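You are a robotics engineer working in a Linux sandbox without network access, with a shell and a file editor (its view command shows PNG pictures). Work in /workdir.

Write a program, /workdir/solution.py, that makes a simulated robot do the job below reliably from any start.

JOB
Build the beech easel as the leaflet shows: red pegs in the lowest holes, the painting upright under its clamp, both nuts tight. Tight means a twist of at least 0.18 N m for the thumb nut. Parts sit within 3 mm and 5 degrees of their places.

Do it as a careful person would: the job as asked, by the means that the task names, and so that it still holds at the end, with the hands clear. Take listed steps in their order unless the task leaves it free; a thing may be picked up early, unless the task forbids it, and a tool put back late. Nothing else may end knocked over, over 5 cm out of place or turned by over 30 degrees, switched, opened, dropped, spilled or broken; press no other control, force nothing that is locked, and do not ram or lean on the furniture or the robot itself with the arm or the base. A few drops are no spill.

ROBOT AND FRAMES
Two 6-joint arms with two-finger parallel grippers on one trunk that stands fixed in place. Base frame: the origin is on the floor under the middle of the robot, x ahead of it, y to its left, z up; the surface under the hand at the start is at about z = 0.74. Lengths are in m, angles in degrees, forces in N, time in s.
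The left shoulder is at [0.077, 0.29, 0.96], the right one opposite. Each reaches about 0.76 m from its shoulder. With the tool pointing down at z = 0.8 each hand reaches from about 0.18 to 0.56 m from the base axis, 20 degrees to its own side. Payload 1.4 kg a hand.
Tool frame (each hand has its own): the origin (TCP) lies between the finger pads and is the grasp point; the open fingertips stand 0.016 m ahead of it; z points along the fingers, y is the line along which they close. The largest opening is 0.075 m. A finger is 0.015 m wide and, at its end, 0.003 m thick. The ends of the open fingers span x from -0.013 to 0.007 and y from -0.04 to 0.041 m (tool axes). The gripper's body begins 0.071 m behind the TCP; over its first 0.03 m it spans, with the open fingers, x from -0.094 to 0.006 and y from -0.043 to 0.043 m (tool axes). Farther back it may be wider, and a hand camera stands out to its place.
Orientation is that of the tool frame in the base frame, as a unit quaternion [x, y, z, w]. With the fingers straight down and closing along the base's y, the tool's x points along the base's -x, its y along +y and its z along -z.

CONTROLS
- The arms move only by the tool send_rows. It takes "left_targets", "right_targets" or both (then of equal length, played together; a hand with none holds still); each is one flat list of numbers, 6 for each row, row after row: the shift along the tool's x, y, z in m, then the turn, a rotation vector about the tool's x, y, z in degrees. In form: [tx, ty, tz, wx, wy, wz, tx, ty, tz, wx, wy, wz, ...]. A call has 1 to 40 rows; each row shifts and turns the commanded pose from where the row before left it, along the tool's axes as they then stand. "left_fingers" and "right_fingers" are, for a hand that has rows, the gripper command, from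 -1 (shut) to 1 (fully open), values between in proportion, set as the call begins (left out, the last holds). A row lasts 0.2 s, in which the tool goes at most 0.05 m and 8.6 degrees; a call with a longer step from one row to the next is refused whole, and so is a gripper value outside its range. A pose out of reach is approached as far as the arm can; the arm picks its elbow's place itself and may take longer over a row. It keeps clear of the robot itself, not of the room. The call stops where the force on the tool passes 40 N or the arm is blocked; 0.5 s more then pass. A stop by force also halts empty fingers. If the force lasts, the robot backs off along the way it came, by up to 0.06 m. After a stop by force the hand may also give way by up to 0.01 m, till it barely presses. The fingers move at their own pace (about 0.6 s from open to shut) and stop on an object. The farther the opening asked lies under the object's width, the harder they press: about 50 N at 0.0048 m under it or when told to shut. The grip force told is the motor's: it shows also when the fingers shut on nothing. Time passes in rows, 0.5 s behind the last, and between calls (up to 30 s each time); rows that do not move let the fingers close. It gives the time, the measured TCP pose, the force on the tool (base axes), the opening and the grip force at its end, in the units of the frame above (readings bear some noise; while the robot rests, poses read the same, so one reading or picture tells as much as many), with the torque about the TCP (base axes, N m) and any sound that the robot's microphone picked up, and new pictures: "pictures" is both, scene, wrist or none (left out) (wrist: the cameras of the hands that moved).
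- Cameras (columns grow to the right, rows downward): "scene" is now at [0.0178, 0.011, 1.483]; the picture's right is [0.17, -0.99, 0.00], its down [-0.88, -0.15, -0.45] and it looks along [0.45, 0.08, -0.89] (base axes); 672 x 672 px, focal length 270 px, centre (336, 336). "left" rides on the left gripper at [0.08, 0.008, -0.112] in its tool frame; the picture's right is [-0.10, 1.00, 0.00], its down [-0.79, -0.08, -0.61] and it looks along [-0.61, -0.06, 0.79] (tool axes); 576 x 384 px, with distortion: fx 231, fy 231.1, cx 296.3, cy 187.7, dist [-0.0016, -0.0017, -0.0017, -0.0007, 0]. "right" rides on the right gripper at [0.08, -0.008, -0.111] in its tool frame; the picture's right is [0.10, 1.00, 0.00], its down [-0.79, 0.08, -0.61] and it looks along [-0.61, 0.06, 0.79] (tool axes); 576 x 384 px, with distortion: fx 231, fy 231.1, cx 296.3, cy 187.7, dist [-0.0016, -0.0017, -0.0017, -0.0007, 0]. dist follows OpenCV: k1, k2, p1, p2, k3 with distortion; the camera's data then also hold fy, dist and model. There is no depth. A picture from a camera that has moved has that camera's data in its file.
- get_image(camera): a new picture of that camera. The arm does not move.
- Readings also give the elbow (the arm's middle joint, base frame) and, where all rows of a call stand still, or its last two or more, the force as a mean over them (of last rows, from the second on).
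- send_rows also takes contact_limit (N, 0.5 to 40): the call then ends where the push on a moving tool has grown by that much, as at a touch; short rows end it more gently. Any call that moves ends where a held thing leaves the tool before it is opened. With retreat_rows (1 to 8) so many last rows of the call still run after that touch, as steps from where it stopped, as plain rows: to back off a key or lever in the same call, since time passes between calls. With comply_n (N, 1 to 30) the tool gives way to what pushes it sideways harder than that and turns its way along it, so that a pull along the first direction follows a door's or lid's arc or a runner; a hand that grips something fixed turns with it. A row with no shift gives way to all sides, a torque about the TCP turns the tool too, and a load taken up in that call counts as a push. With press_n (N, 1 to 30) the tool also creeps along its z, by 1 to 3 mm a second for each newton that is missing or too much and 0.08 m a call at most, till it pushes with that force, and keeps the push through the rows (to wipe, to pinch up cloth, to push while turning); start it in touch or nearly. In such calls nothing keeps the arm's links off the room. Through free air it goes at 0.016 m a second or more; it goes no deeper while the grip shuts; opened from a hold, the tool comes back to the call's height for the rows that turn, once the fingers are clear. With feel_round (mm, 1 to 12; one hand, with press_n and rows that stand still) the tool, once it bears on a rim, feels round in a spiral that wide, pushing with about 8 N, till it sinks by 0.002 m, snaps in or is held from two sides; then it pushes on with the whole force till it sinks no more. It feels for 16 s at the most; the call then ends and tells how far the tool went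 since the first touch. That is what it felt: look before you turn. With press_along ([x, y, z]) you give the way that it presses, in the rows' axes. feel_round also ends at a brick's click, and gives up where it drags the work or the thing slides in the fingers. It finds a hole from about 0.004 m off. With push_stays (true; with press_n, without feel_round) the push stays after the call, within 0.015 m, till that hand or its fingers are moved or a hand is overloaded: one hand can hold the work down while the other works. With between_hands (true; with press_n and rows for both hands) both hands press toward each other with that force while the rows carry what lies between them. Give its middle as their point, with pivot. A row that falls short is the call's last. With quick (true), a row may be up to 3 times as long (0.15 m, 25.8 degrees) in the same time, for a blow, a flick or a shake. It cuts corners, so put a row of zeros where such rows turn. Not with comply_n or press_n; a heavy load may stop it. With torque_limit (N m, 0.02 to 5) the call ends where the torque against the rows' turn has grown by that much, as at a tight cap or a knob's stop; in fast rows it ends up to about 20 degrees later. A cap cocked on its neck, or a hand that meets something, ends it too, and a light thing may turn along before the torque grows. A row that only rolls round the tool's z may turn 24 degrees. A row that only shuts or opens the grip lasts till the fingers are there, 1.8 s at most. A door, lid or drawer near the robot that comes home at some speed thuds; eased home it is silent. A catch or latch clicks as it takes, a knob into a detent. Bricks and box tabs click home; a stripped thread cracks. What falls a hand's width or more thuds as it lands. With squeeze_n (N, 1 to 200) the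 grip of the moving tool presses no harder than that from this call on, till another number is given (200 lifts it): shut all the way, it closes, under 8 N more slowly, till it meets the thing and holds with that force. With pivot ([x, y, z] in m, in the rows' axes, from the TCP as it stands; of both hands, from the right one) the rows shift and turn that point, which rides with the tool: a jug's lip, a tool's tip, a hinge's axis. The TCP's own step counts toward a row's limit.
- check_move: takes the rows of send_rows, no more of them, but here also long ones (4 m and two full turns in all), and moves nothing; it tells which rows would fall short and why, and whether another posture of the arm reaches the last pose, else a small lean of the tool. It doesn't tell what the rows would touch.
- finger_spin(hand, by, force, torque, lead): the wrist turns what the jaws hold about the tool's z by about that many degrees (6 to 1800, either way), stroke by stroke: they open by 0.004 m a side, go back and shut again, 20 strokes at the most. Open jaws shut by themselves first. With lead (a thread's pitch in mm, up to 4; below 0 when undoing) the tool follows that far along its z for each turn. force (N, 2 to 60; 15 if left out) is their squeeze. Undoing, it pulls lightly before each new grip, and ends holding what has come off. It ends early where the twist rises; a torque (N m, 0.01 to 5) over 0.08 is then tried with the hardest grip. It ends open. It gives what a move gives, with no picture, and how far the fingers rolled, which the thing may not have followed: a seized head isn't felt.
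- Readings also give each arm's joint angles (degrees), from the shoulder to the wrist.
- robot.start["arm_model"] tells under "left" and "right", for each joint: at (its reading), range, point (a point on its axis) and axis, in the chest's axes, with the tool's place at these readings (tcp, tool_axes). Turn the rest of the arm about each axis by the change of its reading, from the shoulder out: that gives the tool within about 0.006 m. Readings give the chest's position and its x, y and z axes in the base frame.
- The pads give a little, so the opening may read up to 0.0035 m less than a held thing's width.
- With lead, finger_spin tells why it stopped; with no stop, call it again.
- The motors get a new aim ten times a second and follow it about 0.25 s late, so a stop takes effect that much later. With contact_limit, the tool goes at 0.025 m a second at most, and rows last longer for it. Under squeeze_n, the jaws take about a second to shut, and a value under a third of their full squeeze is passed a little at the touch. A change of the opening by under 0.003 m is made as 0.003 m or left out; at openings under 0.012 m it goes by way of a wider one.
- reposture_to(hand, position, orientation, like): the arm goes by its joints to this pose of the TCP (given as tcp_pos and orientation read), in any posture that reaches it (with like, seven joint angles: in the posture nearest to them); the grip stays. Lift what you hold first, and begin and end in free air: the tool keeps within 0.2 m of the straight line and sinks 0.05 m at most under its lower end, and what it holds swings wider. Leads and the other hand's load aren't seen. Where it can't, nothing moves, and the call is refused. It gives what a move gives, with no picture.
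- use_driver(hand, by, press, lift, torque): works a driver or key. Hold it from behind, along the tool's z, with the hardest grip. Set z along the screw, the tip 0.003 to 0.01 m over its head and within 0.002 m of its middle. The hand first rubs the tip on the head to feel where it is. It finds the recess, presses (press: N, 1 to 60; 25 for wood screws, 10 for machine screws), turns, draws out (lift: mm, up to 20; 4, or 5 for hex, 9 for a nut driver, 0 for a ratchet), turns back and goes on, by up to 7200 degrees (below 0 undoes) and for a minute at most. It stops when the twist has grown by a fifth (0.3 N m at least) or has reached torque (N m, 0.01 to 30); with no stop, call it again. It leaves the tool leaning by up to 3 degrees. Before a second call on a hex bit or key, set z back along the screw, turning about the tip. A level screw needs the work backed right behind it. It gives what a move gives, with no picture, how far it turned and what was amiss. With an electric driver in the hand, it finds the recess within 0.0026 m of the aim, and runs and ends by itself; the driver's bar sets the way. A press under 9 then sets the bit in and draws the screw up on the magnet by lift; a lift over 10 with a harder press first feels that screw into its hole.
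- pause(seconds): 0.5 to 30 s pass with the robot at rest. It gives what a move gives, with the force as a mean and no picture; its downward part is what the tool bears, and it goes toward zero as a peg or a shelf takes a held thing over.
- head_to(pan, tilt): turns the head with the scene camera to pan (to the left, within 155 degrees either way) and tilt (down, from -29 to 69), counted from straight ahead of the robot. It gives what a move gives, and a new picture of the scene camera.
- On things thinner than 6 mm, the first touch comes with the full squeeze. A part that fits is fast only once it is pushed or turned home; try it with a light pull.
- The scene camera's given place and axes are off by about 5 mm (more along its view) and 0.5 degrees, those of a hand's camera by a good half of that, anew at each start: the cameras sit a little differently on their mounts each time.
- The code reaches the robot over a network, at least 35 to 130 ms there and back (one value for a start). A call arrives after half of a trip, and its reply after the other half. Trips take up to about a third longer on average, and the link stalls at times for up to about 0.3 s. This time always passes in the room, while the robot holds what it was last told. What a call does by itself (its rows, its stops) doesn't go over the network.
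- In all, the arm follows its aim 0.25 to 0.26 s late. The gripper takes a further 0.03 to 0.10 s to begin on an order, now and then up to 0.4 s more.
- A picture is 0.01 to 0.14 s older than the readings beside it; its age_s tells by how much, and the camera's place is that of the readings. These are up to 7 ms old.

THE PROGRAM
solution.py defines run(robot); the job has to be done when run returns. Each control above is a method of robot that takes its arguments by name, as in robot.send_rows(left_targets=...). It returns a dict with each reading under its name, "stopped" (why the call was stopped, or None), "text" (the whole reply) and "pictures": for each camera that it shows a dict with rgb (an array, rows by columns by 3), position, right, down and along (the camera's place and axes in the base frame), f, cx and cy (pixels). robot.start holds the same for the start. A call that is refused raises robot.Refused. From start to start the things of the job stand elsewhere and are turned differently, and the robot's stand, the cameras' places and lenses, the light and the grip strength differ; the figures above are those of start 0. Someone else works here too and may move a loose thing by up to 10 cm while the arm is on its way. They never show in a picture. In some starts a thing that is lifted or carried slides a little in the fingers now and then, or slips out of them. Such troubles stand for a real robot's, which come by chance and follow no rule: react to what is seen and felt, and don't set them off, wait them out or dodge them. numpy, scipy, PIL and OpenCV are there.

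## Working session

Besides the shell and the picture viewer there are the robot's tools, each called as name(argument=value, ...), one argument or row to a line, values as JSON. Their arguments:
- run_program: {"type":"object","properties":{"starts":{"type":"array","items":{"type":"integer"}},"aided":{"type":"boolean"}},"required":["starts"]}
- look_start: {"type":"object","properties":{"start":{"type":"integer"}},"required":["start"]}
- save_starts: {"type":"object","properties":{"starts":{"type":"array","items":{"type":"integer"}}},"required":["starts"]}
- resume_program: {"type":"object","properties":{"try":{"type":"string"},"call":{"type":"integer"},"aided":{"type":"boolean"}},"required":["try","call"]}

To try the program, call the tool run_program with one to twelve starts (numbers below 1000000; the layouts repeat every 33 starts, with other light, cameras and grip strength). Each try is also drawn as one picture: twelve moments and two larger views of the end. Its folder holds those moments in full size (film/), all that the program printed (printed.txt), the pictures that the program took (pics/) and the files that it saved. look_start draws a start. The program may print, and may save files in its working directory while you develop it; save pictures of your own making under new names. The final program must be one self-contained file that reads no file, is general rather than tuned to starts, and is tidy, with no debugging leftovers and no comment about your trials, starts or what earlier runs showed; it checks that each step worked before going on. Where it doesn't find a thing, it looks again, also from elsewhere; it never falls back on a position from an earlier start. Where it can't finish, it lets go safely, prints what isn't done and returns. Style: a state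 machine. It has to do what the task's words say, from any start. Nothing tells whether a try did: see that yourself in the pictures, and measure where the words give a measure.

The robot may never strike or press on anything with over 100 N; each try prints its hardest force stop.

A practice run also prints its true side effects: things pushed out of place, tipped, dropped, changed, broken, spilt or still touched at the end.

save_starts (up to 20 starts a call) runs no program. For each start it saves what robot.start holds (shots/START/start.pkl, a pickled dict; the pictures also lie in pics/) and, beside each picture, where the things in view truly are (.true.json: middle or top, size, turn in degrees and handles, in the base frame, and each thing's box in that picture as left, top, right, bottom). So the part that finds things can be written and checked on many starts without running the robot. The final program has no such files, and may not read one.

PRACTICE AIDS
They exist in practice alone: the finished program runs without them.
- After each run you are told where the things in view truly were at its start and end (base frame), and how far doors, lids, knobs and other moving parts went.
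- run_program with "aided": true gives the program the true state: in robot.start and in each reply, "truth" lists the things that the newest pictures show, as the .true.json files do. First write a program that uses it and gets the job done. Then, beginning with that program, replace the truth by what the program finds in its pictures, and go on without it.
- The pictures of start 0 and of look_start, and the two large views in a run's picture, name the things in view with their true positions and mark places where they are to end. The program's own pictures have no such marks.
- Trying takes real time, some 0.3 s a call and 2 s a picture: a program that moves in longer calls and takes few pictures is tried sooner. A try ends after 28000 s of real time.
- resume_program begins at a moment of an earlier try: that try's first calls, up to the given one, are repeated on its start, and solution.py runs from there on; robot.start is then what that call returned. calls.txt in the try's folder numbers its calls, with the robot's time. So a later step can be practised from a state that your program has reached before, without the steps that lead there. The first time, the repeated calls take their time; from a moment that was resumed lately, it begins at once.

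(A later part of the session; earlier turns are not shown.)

```bash
cd /workdir; ls dev; wc dev/*.py | tail -60
```

```text
arms.py
bak044
belief.py
builder.py
c4.py
crop.py
dbg.py
dims.json
e1.py
e10.py
e11.py
e12.py
e2.py
e3.py
e4.py
e5.py
e6.py
e7.py
e8.py
e9.py
ed.py
eye.py
fake.py
finder.py
grasps.py
harness.py
head.py
kin.py
lay.py
lib.py
mk.py
old
parts.py
planner.py
q.py
replay.py
routes.py
shapes.py
show.sh
sm.py
space.py
st.py
t_col.py
t_cup.py
t_find.py
t_fit.py
t_fit2.py
t_hist.py
t_k.py
t_lag.py
t_lag2.py
t_lag3.py
t_lag4.py
t_peg.py
t_plan.py
t_site.py
t_tip.py
t_transit.py
t_x.py
tables.pkl
v.py
view.py
world.py
   188   1165  10176 dev/arms.py
   193    993   8870 dev/belief.py
   668   3515  34826 dev/builder.py
    10     47    769 dev/c4.py
    14     33    612 dev/crop.py
    22     79   1319 dev/dbg.py
     3      8     90 dev/e1.py
    33    123   2176 dev/e10.py
     3      8     89 dev/e11.py
     3      8     88 dev/e12.py
    20     49   1071 dev/e2.py
    71    237   5183 dev/e3.py
    69    217   4411 dev/e4.py
    93    280   6516 dev/e5.py
    18     50   1266 dev/e6.py
    17     48    817 dev/e7.py
    17     74   1358 dev/e8.py
    29    100   1730 dev/e9.py
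     6     11    180 dev/ed.py
   150   1062   8432 dev/eye.py
    25    112   1415 dev/fake.py
   305   2210  18330 dev/finder.py
   141    898   7358 dev/grasps.py
   176    677   9902 dev/harness.py
    18     56    450 dev/head.py
   155    807   5340 dev/kin.py
    32     77   1652 dev/lay.py
     6     14    271 dev/lib.py
    12     65    830 dev/mk.py
   164   1150   8249 dev/parts.py
   518   3535  30828 dev/planner.py
     5     21    385 dev/q.py
    26    113   1494 dev/replay.py
   121    912   5750 dev/routes.py
   139    930   7231 dev/shapes.py
    17    103   1169 dev/sm.py
   191   1063   8783 dev/space.py
    20     98   1157 dev/st.py
    33    120   2030 dev/t_col.py
    10     30    545 dev/t_cup.py
    46    214   2796 dev/t_find.py
    27    104   1261 dev/t_fit.py
     8     33    550 dev/t_fit2.py
    24    123   1446 dev/t_hist.py
    19     70   1082 dev/t_k.py
    23     71   1126 dev/t_lag.py
    13     46    795 dev/t_lag2.py
    10     59    798 dev/t_lag3.py
    17     54    957 dev/t_lag4.py
    24    114   1436 dev/t_peg.py
    43    170   2734 dev/t_plan.py
    30    126   1720 dev/t_site.py
    25    119   1462 dev/t_tip.py
    16     45    741 dev/t_transit.py
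     7     41    392 dev/t_x.py
    15     74    899 dev/v.py
    22    120   1237 dev/view.py
   142    832   7256 dev/world.py
  4252  23513 231836 total
```

```bash
cd /workdir/dev; cat builder.py
```

```text
# ---------------------------------------------------------------- the job, as a state machine

class Builder:
    """Each state is a method that does one step and gives the next state."""
    MOST_STEPS, MOST_TROUBLES = 1500, 16

    def __init__(self, robot):
        self.world = World(robot.start)
        self.arms, self.planner, self.finder = Arms(robot, self.world), Planner(self.world), Finder(self.world)
        self.start, self.move, self.state, self.troubles = robot.start, None, self.survey, 0
        self.route, self.engaged, self.repeats, self.replans, self.flaws = [], False, 0, 0, []
        self.pokes_left = {}

    def run(self):
        for count in itertools.count():
            if count == self.MOST_STEPS:
                self.state = self.give_up
            self.step()
            if self.state is None:
                return

    def step(self):
        try:
            self.state = self.state()
        except Exception as trouble:
            print(f'Trouble: {trouble}.')
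            self.troubles += 1
            self.state = self.recover if self.troubles < self.MOST_TROUBLES else self.give_up

    # -------- helpers

    def look(self, reply, camera):
        """Learns from the picture in a reply, and notes the loose parts that are not where they were."""
        picture = Picture(reply['pictures'][camera])
        support = self.world.look(picture, camera)
        doubtful = [part for part, share in support.items() if self.world.free(part) and share < 0.4]
        if doubtful:
            self.finder.check(picture, camera, doubtful)
        return picture

    def watch(self, reply):
        """Learns from the working hand's picture in a reply, and from one of the hand that looks on."""
        other = OTHER[self.move.hand]
        self.look(reply, self.move.hand)
        if self.move.watched:
            self.look(self.arms.robot.get_image(camera=other), other)

    def scan(self, reply, camera):
        """Looks, and tries to find the lost parts in the same picture."""
        picture = self.look(reply, camera)
        if camera == 'scene':
            self.finder.check(picture, camera, [part for part in self.world.parts if part.loose()], strict=True)
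        while self.finder.lost() and self.finder.find(picture, camera):
            self.world.look(picture, camera)
        return picture

    def overview(self):
        for hand in HANDS:
            self.park(hand)
        reply = self.arms.call('head_to', pan=0, tilt=58)
        self.world.aim_head(Picture(reply['pictures']['scene']))
        return self.scan(reply, 'scene')

    def space(self, hand, opening=None):
        world, held = self.world, self.world.held(hand)
        load = carried(held.local(), part_balls(held.kind)) if held else None
        other, its = whole_arm(OTHER[hand], world.tools[OTHER[hand]].angles()), world.held(OTHER[hand])
        obstacles = self.planner.obstacles().add_part(its.kind, its.pose()) if its else self.planner.obstacles()
        return Space(hand, opening or world.opening[hand], obstacles, load, other)

    def park(self, hand):
        if np.abs(self.world.tools[hand].angles() - parked(hand)).max() > 8:
            self.arms.travel(hand, self.space(hand), parked(hand))

    def back_off(self, hand):
        """Takes a hand that is close to something a little way toward more room, backward if that will do."""
        space, tool = self.space(hand), self.world.tools[hand]
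        ways = unit(np.array([-tool.pose()[:3, 2] * back + aside for back in (1, 0) for aside in (UP, X, -X, Y, -Y)]) + 1e-6)
        poses = at(np.vstack([-tool.pose()[:3, 2], ways])[:, None] * np.array([[0.01], [0.02], [0.03]])) @ tool.pose()
        q = ik(hand, poses)
        good = np.nonzero((joint_margin(q - tool.offset()) > 0.7).all(1))[0]
        if len(good) and space.clearance(tool.angles()[None])[0] < 0.012:
            room = np.minimum(space.clearance(q[good].reshape(-1, 6)), 0.025).reshape(-1, 3).sum(1) + 0.01 * (good == 0)
            self.arms.glide(hand, poses[good[room.argmax()], -1], stride=0.01)

    def reach(self, hand, pose, stand_off, opening=None):
        """Travels to the first of some steps back from a pose that is free and within reach."""
        space, tool = self.space(hand, opening), self.world.tools[hand]
        q = ik(hand, np.array([back(pose) for back in stand_off] + [pose]))
        good = joint_margin(q - tool.offset()) > 2
        good[good] = space.clearance(q[good]) > 0.012
        return self.arms.travel(hand, space, q[good.argmax() if good.any() else -1], opening=opening, pictures='wrist')

    # -------- states

    def survey(self):
        for hand in HANDS:
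            self.world.fit(Picture(self.start['pictures'][hand]), hand, [self.world.tools[hand]]).accept()
            self.arms.rebase(hand)
        self.start = None
        self.finder.map_table(self.overview())
        return self.search if self.finder.lost() else self.settle_site

    def settle_site(self):
        if not self.planner.choose_site():
            raise Trouble('there is no place within reach to build the easel')
        return self.choose

    def search(self):
        """Looks for the lost parts from the head, then from the hands, nearest to where they were last first."""
        if self.planner.site is not None:
            self.overview()
        views = [(hand, q) for hand in HANDS for q in lookouts(hand)]
        while self.finder.lost() and views:
            last = self.finder.lost()[0].nominal[:3, 3] * [1, 1, 0]
            hand, q = views.pop(int(np.argmin([norm(fk(*view)[:3, 3] - last) for view in views])))
            self.park(OTHER[hand])
            if self.space(hand).clearance(q[None])[0] > 0.02:
                self.scan(self.arms.travel(hand, self.space(hand), q, pictures='wrist'), hand)
        if self.finder.lost():
            for part in self.finder.lost():
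                part.upset = True
            raise Trouble(f'the {self.finder.lost()[0].kind.name} is not to be seen')
        if self.planner.site is None:
            self.finder.map_table(self.overview())
            return self.settle_site
        return self.choose

    def choose(self):
        if any(self.pokes_left.values()):
            return self.tend
        kind = next((kind for kind in KINDS.values() if self.planner.open_seats(kind)), None)
        if kind is None:
            return self.finish
        if self.finder.lost():
            return self.search
        self.move = self.planner.next_move(kind)
        if self.move is None:
            raise Trouble(f'no way to take the {kind.name}')
        self.park(OTHER[self.move.hand])
        return self.approach

    def approach(self):
        """Brings the open hand over the part; plans anew if the part is not as expected."""
        move, hand, part = self.move, self.move.hand, self.move.part
        planned = self.grip_pose()
        reply = self.reach(hand, planned @ shift(z=-move.grasp.overlap - 0.012),
                           [lambda T: shift(z=0.04) @ T @ shift(z=-0.01), lambda T: shift(z=0.02) @ T], self.opening(0))
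        for close in (False, True):
            if close:
                reply = self.arms.glide(hand, self.grip_pose() @ shift(z=-move.grasp.overlap - 0.012), pictures='wrist')
            picture = self.look(reply, hand)
            if part.upset and part.kind.round:
                self.finder.review(picture, hand, part)
            elif part.found:
                self.finder.check(picture, hand, [part], strict=not close and self.replans < 2)
            if self.finder.lost():
                self.scan(reply, hand)
            distance, angle = gap(self.grip_pose(), planned)
            if not part.found or distance > 0.03 or angle > 8:
                self.replans += 1
                if self.replans % 5 == 0:
                    raise Trouble(f'the {part.kind.name} is not where it seems to be')
                return self.choose
        if self.finder.lost() and self.replans < 2:
            self.replans += 1
            return self.search
        move.origin, self.replans = part.pose() @ move.swing, 0
        return self.rake if move.raked else self.take

    def opening(self, which):
        """The opening for taking (0) or leaving (1) the part."""
        return float(min(self.move.grasp.width + self.move.slack[which], FULL_OPENING))

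    def grip_pose(self):
        return self.move.part.pose() @ self.move.swing @ self.move.grasp.poses

    def empty(self):
        return self.world.opening[self.move.hand] < self.move.grasp.width - 0.005

    def close_on(self, slack):
        """Puts the fingers round the part and shuts them; tells whether they got there."""
        move, hand, part = self.move, self.move.hand, self.move.part
        tool, grip = self.world.tools[hand], self.grip_pose()
        before = grip @ shift(z=-move.grasp.overlap - 0.005)
        if slack < 0.02:
            self.arms.settle(hand, before, within(grip, (4, slack / MM / 10, 4), 3), tries=3)
        self.arms.glide(hand, before, grip @ shift(z=-0.003), stride=0.008)
        self.arms.settle(hand, grip, within(grip, (1.5, 1.5, 1.0), 1.5))
        error = twist(grip, tool.pose()) * [1, 0, 1, 0, 1, 0]
        if norm(error[:3]) > 0.006:
            self.arms.glide(hand, tool.pose() @ shift(z=-0.015), learn=False)
            self.arms.learned[hand][:] = 0
            return False
        self.arms.grip(hand, 0.0, squeeze_n=part.kind.squeeze)
        if self.empty():
            part.lose()
        if self.empty() or self.world.opening[hand] > move.grasp.width + 0.002:
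            raise Trouble(f'the {part.kind.name} is not rightly between the fingers')
        doubt = spread((1.2, part.kind.give, 1.2), (2.2 * part.kind.give, 2.0, 1.5 * part.kind.give))
        part.fix(tool, inv(move.grasp.poses @ twisted(error)), doubt, np.zeros(3))
        part.seat = None
        return True

    def take(self):
        move, hand, part = self.move, self.move.hand, self.move.part
        if not self.close_on(move.slack[0]):
            move.misses += 1
            part.stir(part.play())
            if move.misses > 1:
                raise Trouble(f'the fingers do not get round the {part.kind.name}')
            return self.approach
        self.look(self.arms.glide(hand, shift(z=Planner.LIFT) @ self.world.tools[hand].pose(), pictures='wrist'), hand)
        return self.lay if move.seat is None or part is self.world.sill else self.offer

    def rake(self):
        """Lays the shut fingers over the part and draws it along the table."""
        move, hand, part = self.move, self.move.hand, self.move.part
        over, pull = self.grip_pose(), at(move.target[:3, 3] - move.origin[:3, 3])
        self.arms.glide(hand, shift(z=0.004) @ over, stride=0.008)
        self.arms.settle(hand, over, within(SAME, 2, 3), tries=2)
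        low = shift(z=-0.006) @ over
        way = ik(hand, np.vstack([line(over, low, 0.002), line(low, pull @ low, 0.004)]))
        press = self.arms.beyond(hand, way[0], -2.5 * UP)
        self.arms.follow(hand, way + press * np.minimum(np.arange(len(way)) / 4, 1)[:, None], learn=False)
        self.arms.glide(hand, shift(z=0.03) @ pull @ over)
        part.lay(move.target, on_table(10, 10))
        part.found, part.moves = False, part.moves + 1
        return self.search

    def target(self):
        move = self.move
        return move.target if move.seat is None else self.planner.easel() @ move.target

    def holding_at(self, pose):
        """The tool's pose that puts the held part at a pose."""
        return pose @ inv(self.move.part.local())

    def lay(self):
        move, hand, part = self.move, self.move.hand, self.move.part
        self.look(self.reach(hand, self.holding_at(shift(z=0.02) @ self.target()), [lambda T: shift(z=0.015) @ T]), hand)
        self.arms.glide(hand, *[self.holding_at(shift(z=z) @ self.target()) for z in (0.01, -0.002)], stride=0.006, learn=False)
        T = part.pose()
        level = at(T[:3, 3] * [1, 1, 0]) @ rz(heading((T @ inv(self.target()))[:3, 0])) @ at(self.target()[:3, 3] * [-1, -1, 0]) @ self.target()
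        if move.seat is None:
            part.lay(level, on_table(1.5, 1.5))
            part.moves += 1
        else:
            part.lay(level @ inv(move.target), on_table(1.5, 1.5))
            part.seat = move.seat
        return self.release

    def socket(self):
        """The easel's frame, shifted as the parts that are to take the held one, or its next corner, stand."""
        move, easel, kind = self.move, self.planner.easel(), self.move.part.kind
        points = apply(kind.seats[move.seat], kind.mouths - kind.way_in * kind.entry * (len(self.route) > 0))
        if self.route and self.route[0].alone:
            points = points[points[:, 0] * self.route[0].corner[0] > 0]
        takers, shifts = [part for part in self.world.parts if part.kind.name == kind.taker], []
        for point in points if takers else ():
            taker = min(takers, key=lambda part: abs(part.nominal[0, 3] - point[0]))
            shifts.append(apply(taker.pose() @ inv(taker.nominal), point) - apply(easel, point))
        return at(np.mean(shifts, 0)) @ easel if shifts else easel

    def stance(self, easel, corner, step):
        """The tool's pose for a step of a route."""
        return self.holding_at(easel @ displacement(self.move.part.kind.seats[self.move.seat], corner, step) @ self.move.target)

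    def point(self, corner):
        """Where a corner of the held part is."""
        move = self.move
        return apply(move.part.pose() @ inv(move.target) @ move.part.kind.seats[move.seat], corner * MM)

    def offset(self, easel, corner):
        """How far a corner of the held part is from its place (mm)."""
        return apply(inv(easel @ self.move.part.kind.seats[self.move.seat]), self.point(corner)) / MM - corner

    def height(self, corner=None):
        """How far the held part, or a corner of it, still has to go in (mm)."""
        kind = self.move.part.kind
        return np.max(-self.offset(self.socket(), kind.mouths / MM if corner is None else corner) @ kind.way_in)

    def reach_step(self, easel, corner, step):
        hand, way, wall = self.move.hand, np.abs(self.move.part.kind.way_in), np.abs(step.wall)
        tolerance = within(easel, 0.35 + 0.5 * way, 2) if step.fine else within(easel, 0.9 - 0.3 * way + 0.5 * wall, (2, 2, 0.7))
        pose, now, above = self.stance(easel, corner, step), self.world.tools[hand].pose(), (self.offset(easel, corner) - step.offset)[2] * MM
        if step.dip:
            self.arms.dip(hand, self.point(corner), above)
        elif step.press:
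            way = ik(hand, np.vstack([line(now, shift(z=-above) @ now, 0.0015), line(shift(z=-above) @ now, pose, 0.0015)]))
            self.arms.wipe(hand, way, self.point(corner), step.press, easel[:3, :3] @ step.wall,
                           lambda: easel[:3, :3] @ (self.offset(easel, corner) - step.offset) * MM)
        else:
            self.arms.settle(hand, pose, tolerance, self.point(corner), step.tries)
< truncated lines 296-373 >
...    self.repeats += 1
        return self.align if self.engaged and self.repeats < 3 else self.withdraw

    def slide(self):
        """Takes a part down the uprights a short stretch at a time, and eases it back where it binds."""
        hand, kind, before = self.move.hand, self.move.part.kind, self.height()
        if before < 22:
            return self.seat
        easel, mouth = self.socket(), kind.mouth / MM
        stretch = 12 if kind.entry / MM - before < 45 or before < 45 or self.repeats else 22
        here, goal = [Step(-kind.way_in * height) for height in (before + 3 * (self.repeats > 0), before - stretch)]
        self.reach_step(easel, mouth, here)
        reply = self.arms.glide(hand, self.stance(easel, mouth, goal), stride=0.004, learn=False, pictures='wrist')
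        self.world.jolt(NIL)
        self.watch(reply)
        self.note(self.socket(), mouth, None)
        self.repeats = 0 if self.height() < before - 0.5 * stretch else self.repeats + 1
        return self.slide if self.repeats < 6 else self.let_go

    def seat(self):
        """Takes the entered part the rest of the way."""
        move, hand, part = self.move, self.move.hand, self.move.part
        mouth = part.kind.mouth / MM
        for push in (1.0, 2.5, 4.0):
            easel = self.socket()
            reply = self.arms.lean(hand, self.stance(easel, mouth, HOME.get(part.kind.name, Step(NIL))), self.point(mouth),
                                   easel[:3, :3] @ part.kind.way_in * push, pictures='wrist')
            self.world.jolt(NIL)
            self.watch(reply)
            self.note(self.socket(), mouth, None)
            if self.height() < 1.8:
                part.fix(self.world.sill, move.target, part.kind.play, apply(move.target, part.kind.mouth))
                part.seat = move.seat
                return self.drag if part.kind.name == 'dipper rail' else self.release
        return self.let_go

    def drag(self):
        """Takes the base by its rail back to its site, if the fitting of its parts has pushed it off."""
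        hand, sill = self.move.hand, self.world.sill
        tool = self.world.tools[hand]
        self.arms.relax(hand)
        for _ in range(2):
            home, held = self.planner.way_home(hand), inv(tool.pose()) @ sill.pose()
            if home is not None:
                reply = self.arms.glide(hand, home, stride=0.004, swing=1.5, learn=False, pictures='wrist')
                T = tool.pose() @ held
                sill.fix(None, shift(*T[:2, 3], TABLE_Z) @ rz(heading(T[:3, 0])), on_table(3, 2))
                self.watch(reply)
        return self.release

    def let_go(self):
        """Leaves a part that has entered but is not home to find its own way."""
        move, part, sill = self.move, self.move.part, self.world.sill
        sinks = np.abs(part.kind.way_in) * min(self.height(), 6)
        part.fix(sill, inv(sill.pose()) @ part.pose(), spread(1.5 + sinks, 1.5))
        part.seat = move.seat
        return self.release

    def arc(self, turn, height, stride):
        """Joint angles that take the hand round the stud by up to so much, as far as there is room."""
        move, hand, easel = self.move, self.move.hand, self.socket()
        tool, angles = self.world.tools[hand], steps(0, turn, stride)
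        lag = heading((inv(easel) @ tool.pose())[:3, 1]) - heading((move.target @ move.grasp.poses)[:3, 1])
        move.target = move.target @ rz(lag)
        heights = shift(z=(height + PITCH * np.minimum(angles, 0) / 360) * MM)
        q = ik(hand, easel @ heights @ move.target @ rz(angles) @ move.grasp.poses)
        other = whole_arm(OTHER[hand], self.world.tools[OTHER[hand]].angles())
        good = joint_margin(q - tool.offset()) > 4
        if good.any():
            good[good] = Space(hand, 0.04, self.planner.obstacles([move.part]), other=other).clearance(q[good]) > -0.002
        count = int(np.argmin(np.r_[True, good[1:], False]))
        move.target = move.target @ rz(angles[count - 1])
        return q[:count], abs(angles[count - 1])

    def nearly_down(self):
        return min(self.height(), THREAD - PITCH * self.move.turned / 360) < 0.75

    def screw(self):
        """One stroke. Near the thread's end it goes in short steps and presses, so that the easel does not turn along."""
        move, hand, late = self.move, self.move.hand, self.nearly_down()
        self.arms.grip(hand, 0.0, squeeze_n=60 if late else 12)
        if self.empty():
            raise Trouble('the nut is not on its stud')
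        way, angle = self.arc(-200, self.height(), 4 if late else 7.5)
        way, move.turned = np.vstack([way[:1], way[:1], way]), move.turned + angle
        aims = np.array(self.arms.lead(hand, way)[0])
        push = np.array([self.arms.beyond(hand, q, -UP * min(k + 1, 3) / 3) for k, q in enumerate(way)])
        for rows in np.array_split(np.arange(len(way)), len(way) // 3 if late else 1):
            reply = self.arms.send(hand, aims[rows] + push[rows] * (14 + 4 * move.loaded if late else 3))
            twist_felt = reply[hand + '_wrist_torque'][2]
            move.loaded = move.loaded + 1 if twist_felt > 0.18 else 0
            self.tell(reply, late)
            if twist_felt > TIGHT or move.loaded > 3:
                return self.tight
        if move.turned > 3600 or angle < 20:
            raise Trouble('the nut does not run down')
        return self.regrip

    def tell(self, reply, late):
        pass

    def regrip(self):
        """Lets go of the nut and turns the hand back for the next stroke."""
        move, hand, part = self.move, self.move.hand, self.move.part
        tool, height = self.world.tools[hand], float(np.clip(self.height(), 0, 6))
        self.arms.relax(hand)
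        part.fix(self.world.sill, shift(z=height * MM) @ move.target, spread((1.5, 1.5, 0.8), (0.5, 0.5, 0)))
        part.seat = move.seat
        self.world.jolt(NIL)
        self.arms.grip(hand, move.grasp.width + 0.013)
        self.watch(self.arms.follow(hand, self.arc(200, height, 7.5)[0], pictures='wrist'))
        seated = self.socket() @ shift(z=float(np.clip(self.height(), 0, 6)) * MM) @ move.target
        self.arms.settle(hand, seated @ move.grasp.poses, within(seated, 1.2, 1.5), tries=2)
        part.fix(tool, inv(tool.pose()) @ seated, spread((1, 0.3, 0.7), (0.5, 0.5, 0)))
        part.seat = None
        return self.screw

    def tight(self):
        move, part = self.move, self.move.part
        move.tight, move.loaded = self.height() < 1.5, 0
        self.world.swivel(self.point(NIL), 6)
        if not move.tight:
            return self.let_go
        part.fix(self.world.sill, move.target, part.kind.play)
        part.seat = move.seat
        return self.release

    def withdraw(self):
        hand, kind, easel = self.move.hand, self.move.part.kind, self.socket()
        rise = kind.entry + (0.022 if kind.name == 'peg' else 0.01) - self.height() * MM
        self.arms.glide(hand, at(-easel[:3, :3] @ kind.way_in * rise) @ self.world.tools[hand].pose(), stride=0.004, learn=False)
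        if len(self.move.tried) >= min(len(routes_of(kind.name, self.move.seat)) + 5, 9):
            raise Trouble(f'the {kind.name} does not go in')
        return self.offer

    def release(self):
        move, hand = self.move, self.move.hand
        tool = self.world.tools[hand]
        self.arms.relax(hand)
        self.arms.grip(hand, self.opening(1))
        reply = self.arms.glide(hand, tool.pose() @ shift(z=-move.grasp.overlap - 0.008), stride=0.01, pictures='wrist')
        if move.tipped:
            move.part.lose()
            return self.search
        self.look(reply, hand)
        return self.choose if move.seat is None or move.part is self.world.sill else self.check

    def check(self):
        """Goes on if the part that was let go sits in its place."""
        move, part, support = self.move, self.move.part, self.world.support
        if part.kind.name in ('head rail', 'cup') or part.kind.name == 'nut' and self.planner.open_seats(part.kind):
            self.pokes_left = {peg: 3 for peg in self.world.parts if peg.kind.name == 'peg'}
        if move.watched:
            self.look(self.arms.robot.get_image(camera=OTHER[move.hand]), OTHER[move.hand])
        seen = self.world.support.get(part, support.get(part, 1)) > 0.2
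        if not seen and part.kind.entry > 0.05:
            part.fix(self.world.sill, move.target, 2 * part.kind.play, apply(move.target, part.kind.mouth))
        in_place = norm(self.offset(self.socket(), part.kind.mouths / MM)).max() < 2.4
        if in_place and (move.tight if part.kind.name == 'nut' else seen or move.retakes):
            if part.nominal is not move.target:
                part.fix(self.world.sill, move.target, part.kind.play, apply(move.target, part.kind.mouth))
            return self.choose
        move.retakes += 1
        if move.retakes > 3:
            self.flaws.append(f'{part.kind.name} (does not sit right)')
            return self.choose if self.height() < 5 else self.give_up
        return self.retake

    def retake(self):
        """Takes hold again of a part that is in its seat but not in its place."""
        move, kind = self.move, self.move.part.kind
        move.swing = SAME
        if not self.close_on(move.slack[1]):
            return self.release
        self.watch(self.arms.robot.get_image(camera=move.hand))
        self.route, self.repeats = [], 0
        if self.height() > routes_of(kind.name, move.seat)[0][-1].below:
            return self.withdraw
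        if kind.name == 'nut':
            return self.screw
        return self.slide if kind.entry > 0.05 or move.retakes == 1 and kind.name != 'painting' else self.withdraw

    def poking(self, back):
        """The tool's pose with the fingertips so far (mm) before the place of the peg's head."""
        return self.socket() @ shift(y=-back * MM) @ self.move.target @ self.move.grasp.poses

    def tend(self):
        """Work on the easel makes the loaded pegs creep out. This brings the shut fingers before one of them."""
        peg = next(peg for peg, left in self.pokes_left.items() if left)
        self.pokes_left[peg] -= 1
        self.move, self.route = self.planner.poke(peg), []
        if self.move is None:
            return self.choose
        hand = self.move.hand
        self.park(OTHER[hand])
        peg.stir(spread((0, 4, 0), 0))
        self.arms.grip(hand, 0.0)
        self.look(self.reach(hand, self.poking(25), [lambda T: T @ shift(z=-0.02)]), hand)
        self.arms.rebase(hand)
        return self.poke

    def poke(self):
        """Pushes a peg home; how far the fingertips got tells whether it is."""
        move, hand, peg = self.move, self.move.hand, self.move.part
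        tool, tip = self.world.tools[hand], FINGER_Z[0] * MM * UP
        back = max(self.height(), 0) + 5
        self.look(self.arms.glide(hand, self.poking(max(back, 14)), stride=0.004, swing=1.5, pictures='wrist'), hand)
        before, easel = self.poking(max(self.height(), 0) + 5), self.socket()
        self.arms.settle(hand, before, within(easel, (1, 1.5, 0.7), 2), apply(before, tip), tries=4)
        self.note_poke()
        self.arms.glide(hand, self.poking(0), stride=0.0015, learn=False)
        push = easel[:3, 1] * (3.5 - 0.75 * self.pokes_left[peg])
        reply = self.arms.lean(hand, self.poking(0), apply(tool.pose(), tip), push, pictures='wrist')
        peg.fix(self.world.sill, move.target, peg.kind.play + spread((0, 2, 0), 0))
        self.world.jolt(NIL)
        self.look(reply, hand)
        short = (apply(self.poking(0), tip) - apply(tool.pose(), tip)) @ easel[:3, 1] / MM
        self.note_poke()
        self.arms.relax(hand)
        self.look(self.arms.glide(hand, self.poking(20), stride=0.004, pictures='wrist'), hand)
        if -3 < short < 1.5 and self.height() < 2:
            peg.fix(self.world.sill, move.target, peg.kind.play)
            del self.pokes_left[peg]
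        return self.choose

    def note_poke(self):
        pass

    def entered(self):
        """Whether the held part is so far into its seat that it would stay there."""
        kind = self.move.part.kind
        if not self.move.tried or not self.world.sill.found:
            return False
        sideways = self.offset(self.socket(), kind.mouth / MM) * (1 - np.abs(kind.way_in))
        return self.height() < kind.entry / MM - 4 and norm(sideways) < 5

    def recover(self):
        """Frees the hand after trouble: a part that is still held is laid on the table."""
        move = self.move
        if move is None:
            return self.search
        hand, part = move.hand, move.part
        with contextlib.suppress(Trouble):
            self.park(OTHER[hand])
        move.watched = False
        self.arms.rebase(hand)
        if self.world.held(hand) and not self.empty():
            return self.let_go if self.entered() else self.put_down
        if self.world.held(hand):
            part.lose()
        elif part.seat is None and part.found:
            self.planner.failed.append((hand, self.grip_pose()))
        self.arms.grip(hand, self.opening(0))
        self.move = None
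        self.back_off(hand)
        return self.search

    def put_down(self):
        move, hand = self.move, self.move.hand
        if move.tried:
            back, move.tried = -self.planner.easel()[:3, :3] @ move.part.kind.way_in, []
            self.look(self.arms.glide(hand, at(0.015 * back) @ self.world.tools[hand].pose(), stride=0.004, pictures='wrist'), hand)
        if move.seat is None:
            move.shunned.append(move.target)
        place = self.planner.put_down(move)
        if place is None:
            raise Trouble(f'there is no place to put the {move.part.kind.name} down')
        move.target, move.seat, move.slack, move.tipped = place, None, (move.slack[0], Planner.SLACKS[1]), False
        return self.lay

    def finish(self):
        self.overview()
        return self.report

    def give_up(self):
        """Sets down what is held as well as can be, and takes the hands away."""
        with contextlib.suppress(Trouble):
            state = self.recover() if any(map(self.world.held, HANDS)) else None
            while state in (self.put_down, self.lay, self.let_go, self.release):
                state = state()
        for hand in HANDS:
            with contextlib.suppress(Trouble):
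                if self.world.held(hand):
                    self.world.held(hand).lose()
                    self.arms.grip(hand, FULL_OPENING)
                self.park(hand)
        return self.report

    def report(self):
        undone = [part.kind.name for part in self.world.parts if part.seat is None] + self.flaws
        undone += ['peg (may not be pushed home)'] * len(self.pokes_left)
        print(f'Not done: {", ".join(undone)}.' if undone else 'Done: the easel is built.')


def run(robot):
    Builder(robot).run()
```

```bash
cd /workdir/dev; sed -n 294,376p builder.py
```

```text
        else:
            self.arms.settle(hand, pose, tolerance, self.point(corner), step.tries)
        self.note(easel, corner, step)

    def note(self, easel, corner, step):
        pass

    def offer(self):
        """Chooses a route that the arm can follow and brings the part to its beginning."""
        move, hand, kind = self.move, self.move.hand, self.move.part.kind
        tool, easel, routes, costs = self.world.tools[hand], self.planner.easel(), routes_of(kind.name, move.seat), []
        space = Space(hand, self.world.opening[hand], self.planner.obstacles())
        for k, route in enumerate(routes):
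            poses = np.array([self.stance(easel, stage.corner, step) for stage in route for step in stage.steps])
            cost = reach_cost(hand, poses, tool.offset())
            if np.isfinite(cost):
                cost += room_cost(space.clearance(ik(hand, poses)).min() + 0.003)
            lever = norm(self.point(route[0].corner) - tool.pose()[:3, 3])
            costs.append(min(cost, 50) + 3 * move.tried.count(k) + lever / 0.004 + 0.1 * k)
        move.tried.append(int(np.argmin(costs)))
        self.route, self.engaged, self.repeats = list(routes[move.tried[-1]]), False, 0
        droop = 0.4 * norm(move.part.middle() - tool.pose()[:3, 3])
        back = [at(-easel[:3, :3] @ kind.way_in * distance) for distance in (0.025 + droop, 0.025, 0.012, 0.004)]
        if len(move.tried) > 1:
            return self.look_on if len(move.tried) % 2 else self.align
        if kind.name == 'painting':
            back = [at(easel[:3, :3] @ [0, -0.022, 0.02])] + back
        first = self.stance(easel, self.route[0].corner, self.route[0].steps[0])
        self.look(self.reach(hand, first, [lambda T, step=step: step @ T for step in back]), hand)
        return self.look_on

    def look_on(self):
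        """Brings the free hand's camera to where it sees the joint from a second side."""
        move, hand, other, kind = self.move, self.move.hand, OTHER[self.move.hand], self.move.part.kind
        easel, seated = self.planner.easel(), self.holding_at(self.target())
        poses = [self.stance(easel, stage.corner, step) for route in routes_of(kind.name, move.seat)[:4]
                 for stage in route for step in stage.steps]
        poses += [self.world.tools[hand].pose(), seated, seated @ shift(z=-0.04), at(-easel[:3, :3] @ kind.way_in * kind.entry / 2) @ seated]
        if kind.name == 'nut':
            poses += list(about(self.target()[:3, 3], rz(np.arange(-200, 60, 20))) @ seated)
        busy = np.vstack([whole_arm(hand, q) for q in ik(hand, np.array(poses)) if np.isfinite(q).all()])
        busy = busy[np.unique(np.round(busy / 0.02), axis=0, return_index=True)[1]]
        backs = (0.003, 0.012, 0.02) if kind.name == 'peg' else (0.003,)
        points = np.vstack([apply(easel @ kind.seats[move.seat], kind.mouths - kind.way_in * (kind.entry + back)) for back in backs]
                           + [self.point(kind.mouths / MM + 3 * kind.way_in)])
        goal = self.planner.vantage(other, points, busy, easel[:3, 0] * (kind.name == 'painting'))
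        if goal is not None:
            self.look(self.arms.travel(other, self.space(other), goal, pictures='wrist'), other)
            move.watched = True
        return self.align

    def align(self):
        hand, kind, stage = self.move.hand, self.move.part.kind, self.route[0]
        if not self.world.sill.found:
            raise Trouble('the sill is not where it was laid')
        self.arms.rebase(hand)
        easel = self.socket()
        above = at(-easel[:3, :3] @ kind.way_in * (0 if self.engaged else 0.004)) @ self.stance(easel, stage.corner, stage.steps[0])
        self.watch(self.arms.glide(hand, above, stride=0.004, swing=1.5, pictures='wrist'))
        return self.insert

    def insert(self):
        hand, stage, start = self.move.hand, self.route[0], self.socket()
        easel, learned = start, self.arms.learned[hand].copy()
        for step in stage.steps:
            self.reach_step(easel, stage.corner, step)
            if step.fine:
                self.watch(self.arms.robot.get_image(camera=hand))
                start = easel = self.socket()
                self.reach_step(easel, stage.corner, step)
            beyond = np.clip(self.offset(easel, stage.corner) * step.wall - 0.5, -1.5, 8)
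            easel = easel @ at(beyond * step.wall * MM)
        self.arms.learned[hand] = learned
        self.world.jolt(easel[:3, 3] - start[:3, 3])
        self.watch(self.arms.grip(hand, 0.0, squeeze_n=self.move.part.kind.squeeze, pictures='wrist'))
        self.note(self.socket(), stage.corner, None)
        if self.height(stage.corner if stage.alone else None) < stage.below:
            self.route, self.engaged, self.repeats = self.route[1:], True, 0
            return self.align if self.route else self.screw if self.move.part.kind.name == 'nut' else self.slide
        self.repeats += 1
        return self.align if self.engaged and self.repeats < 3 else self.withdraw

    def slide(self):
```

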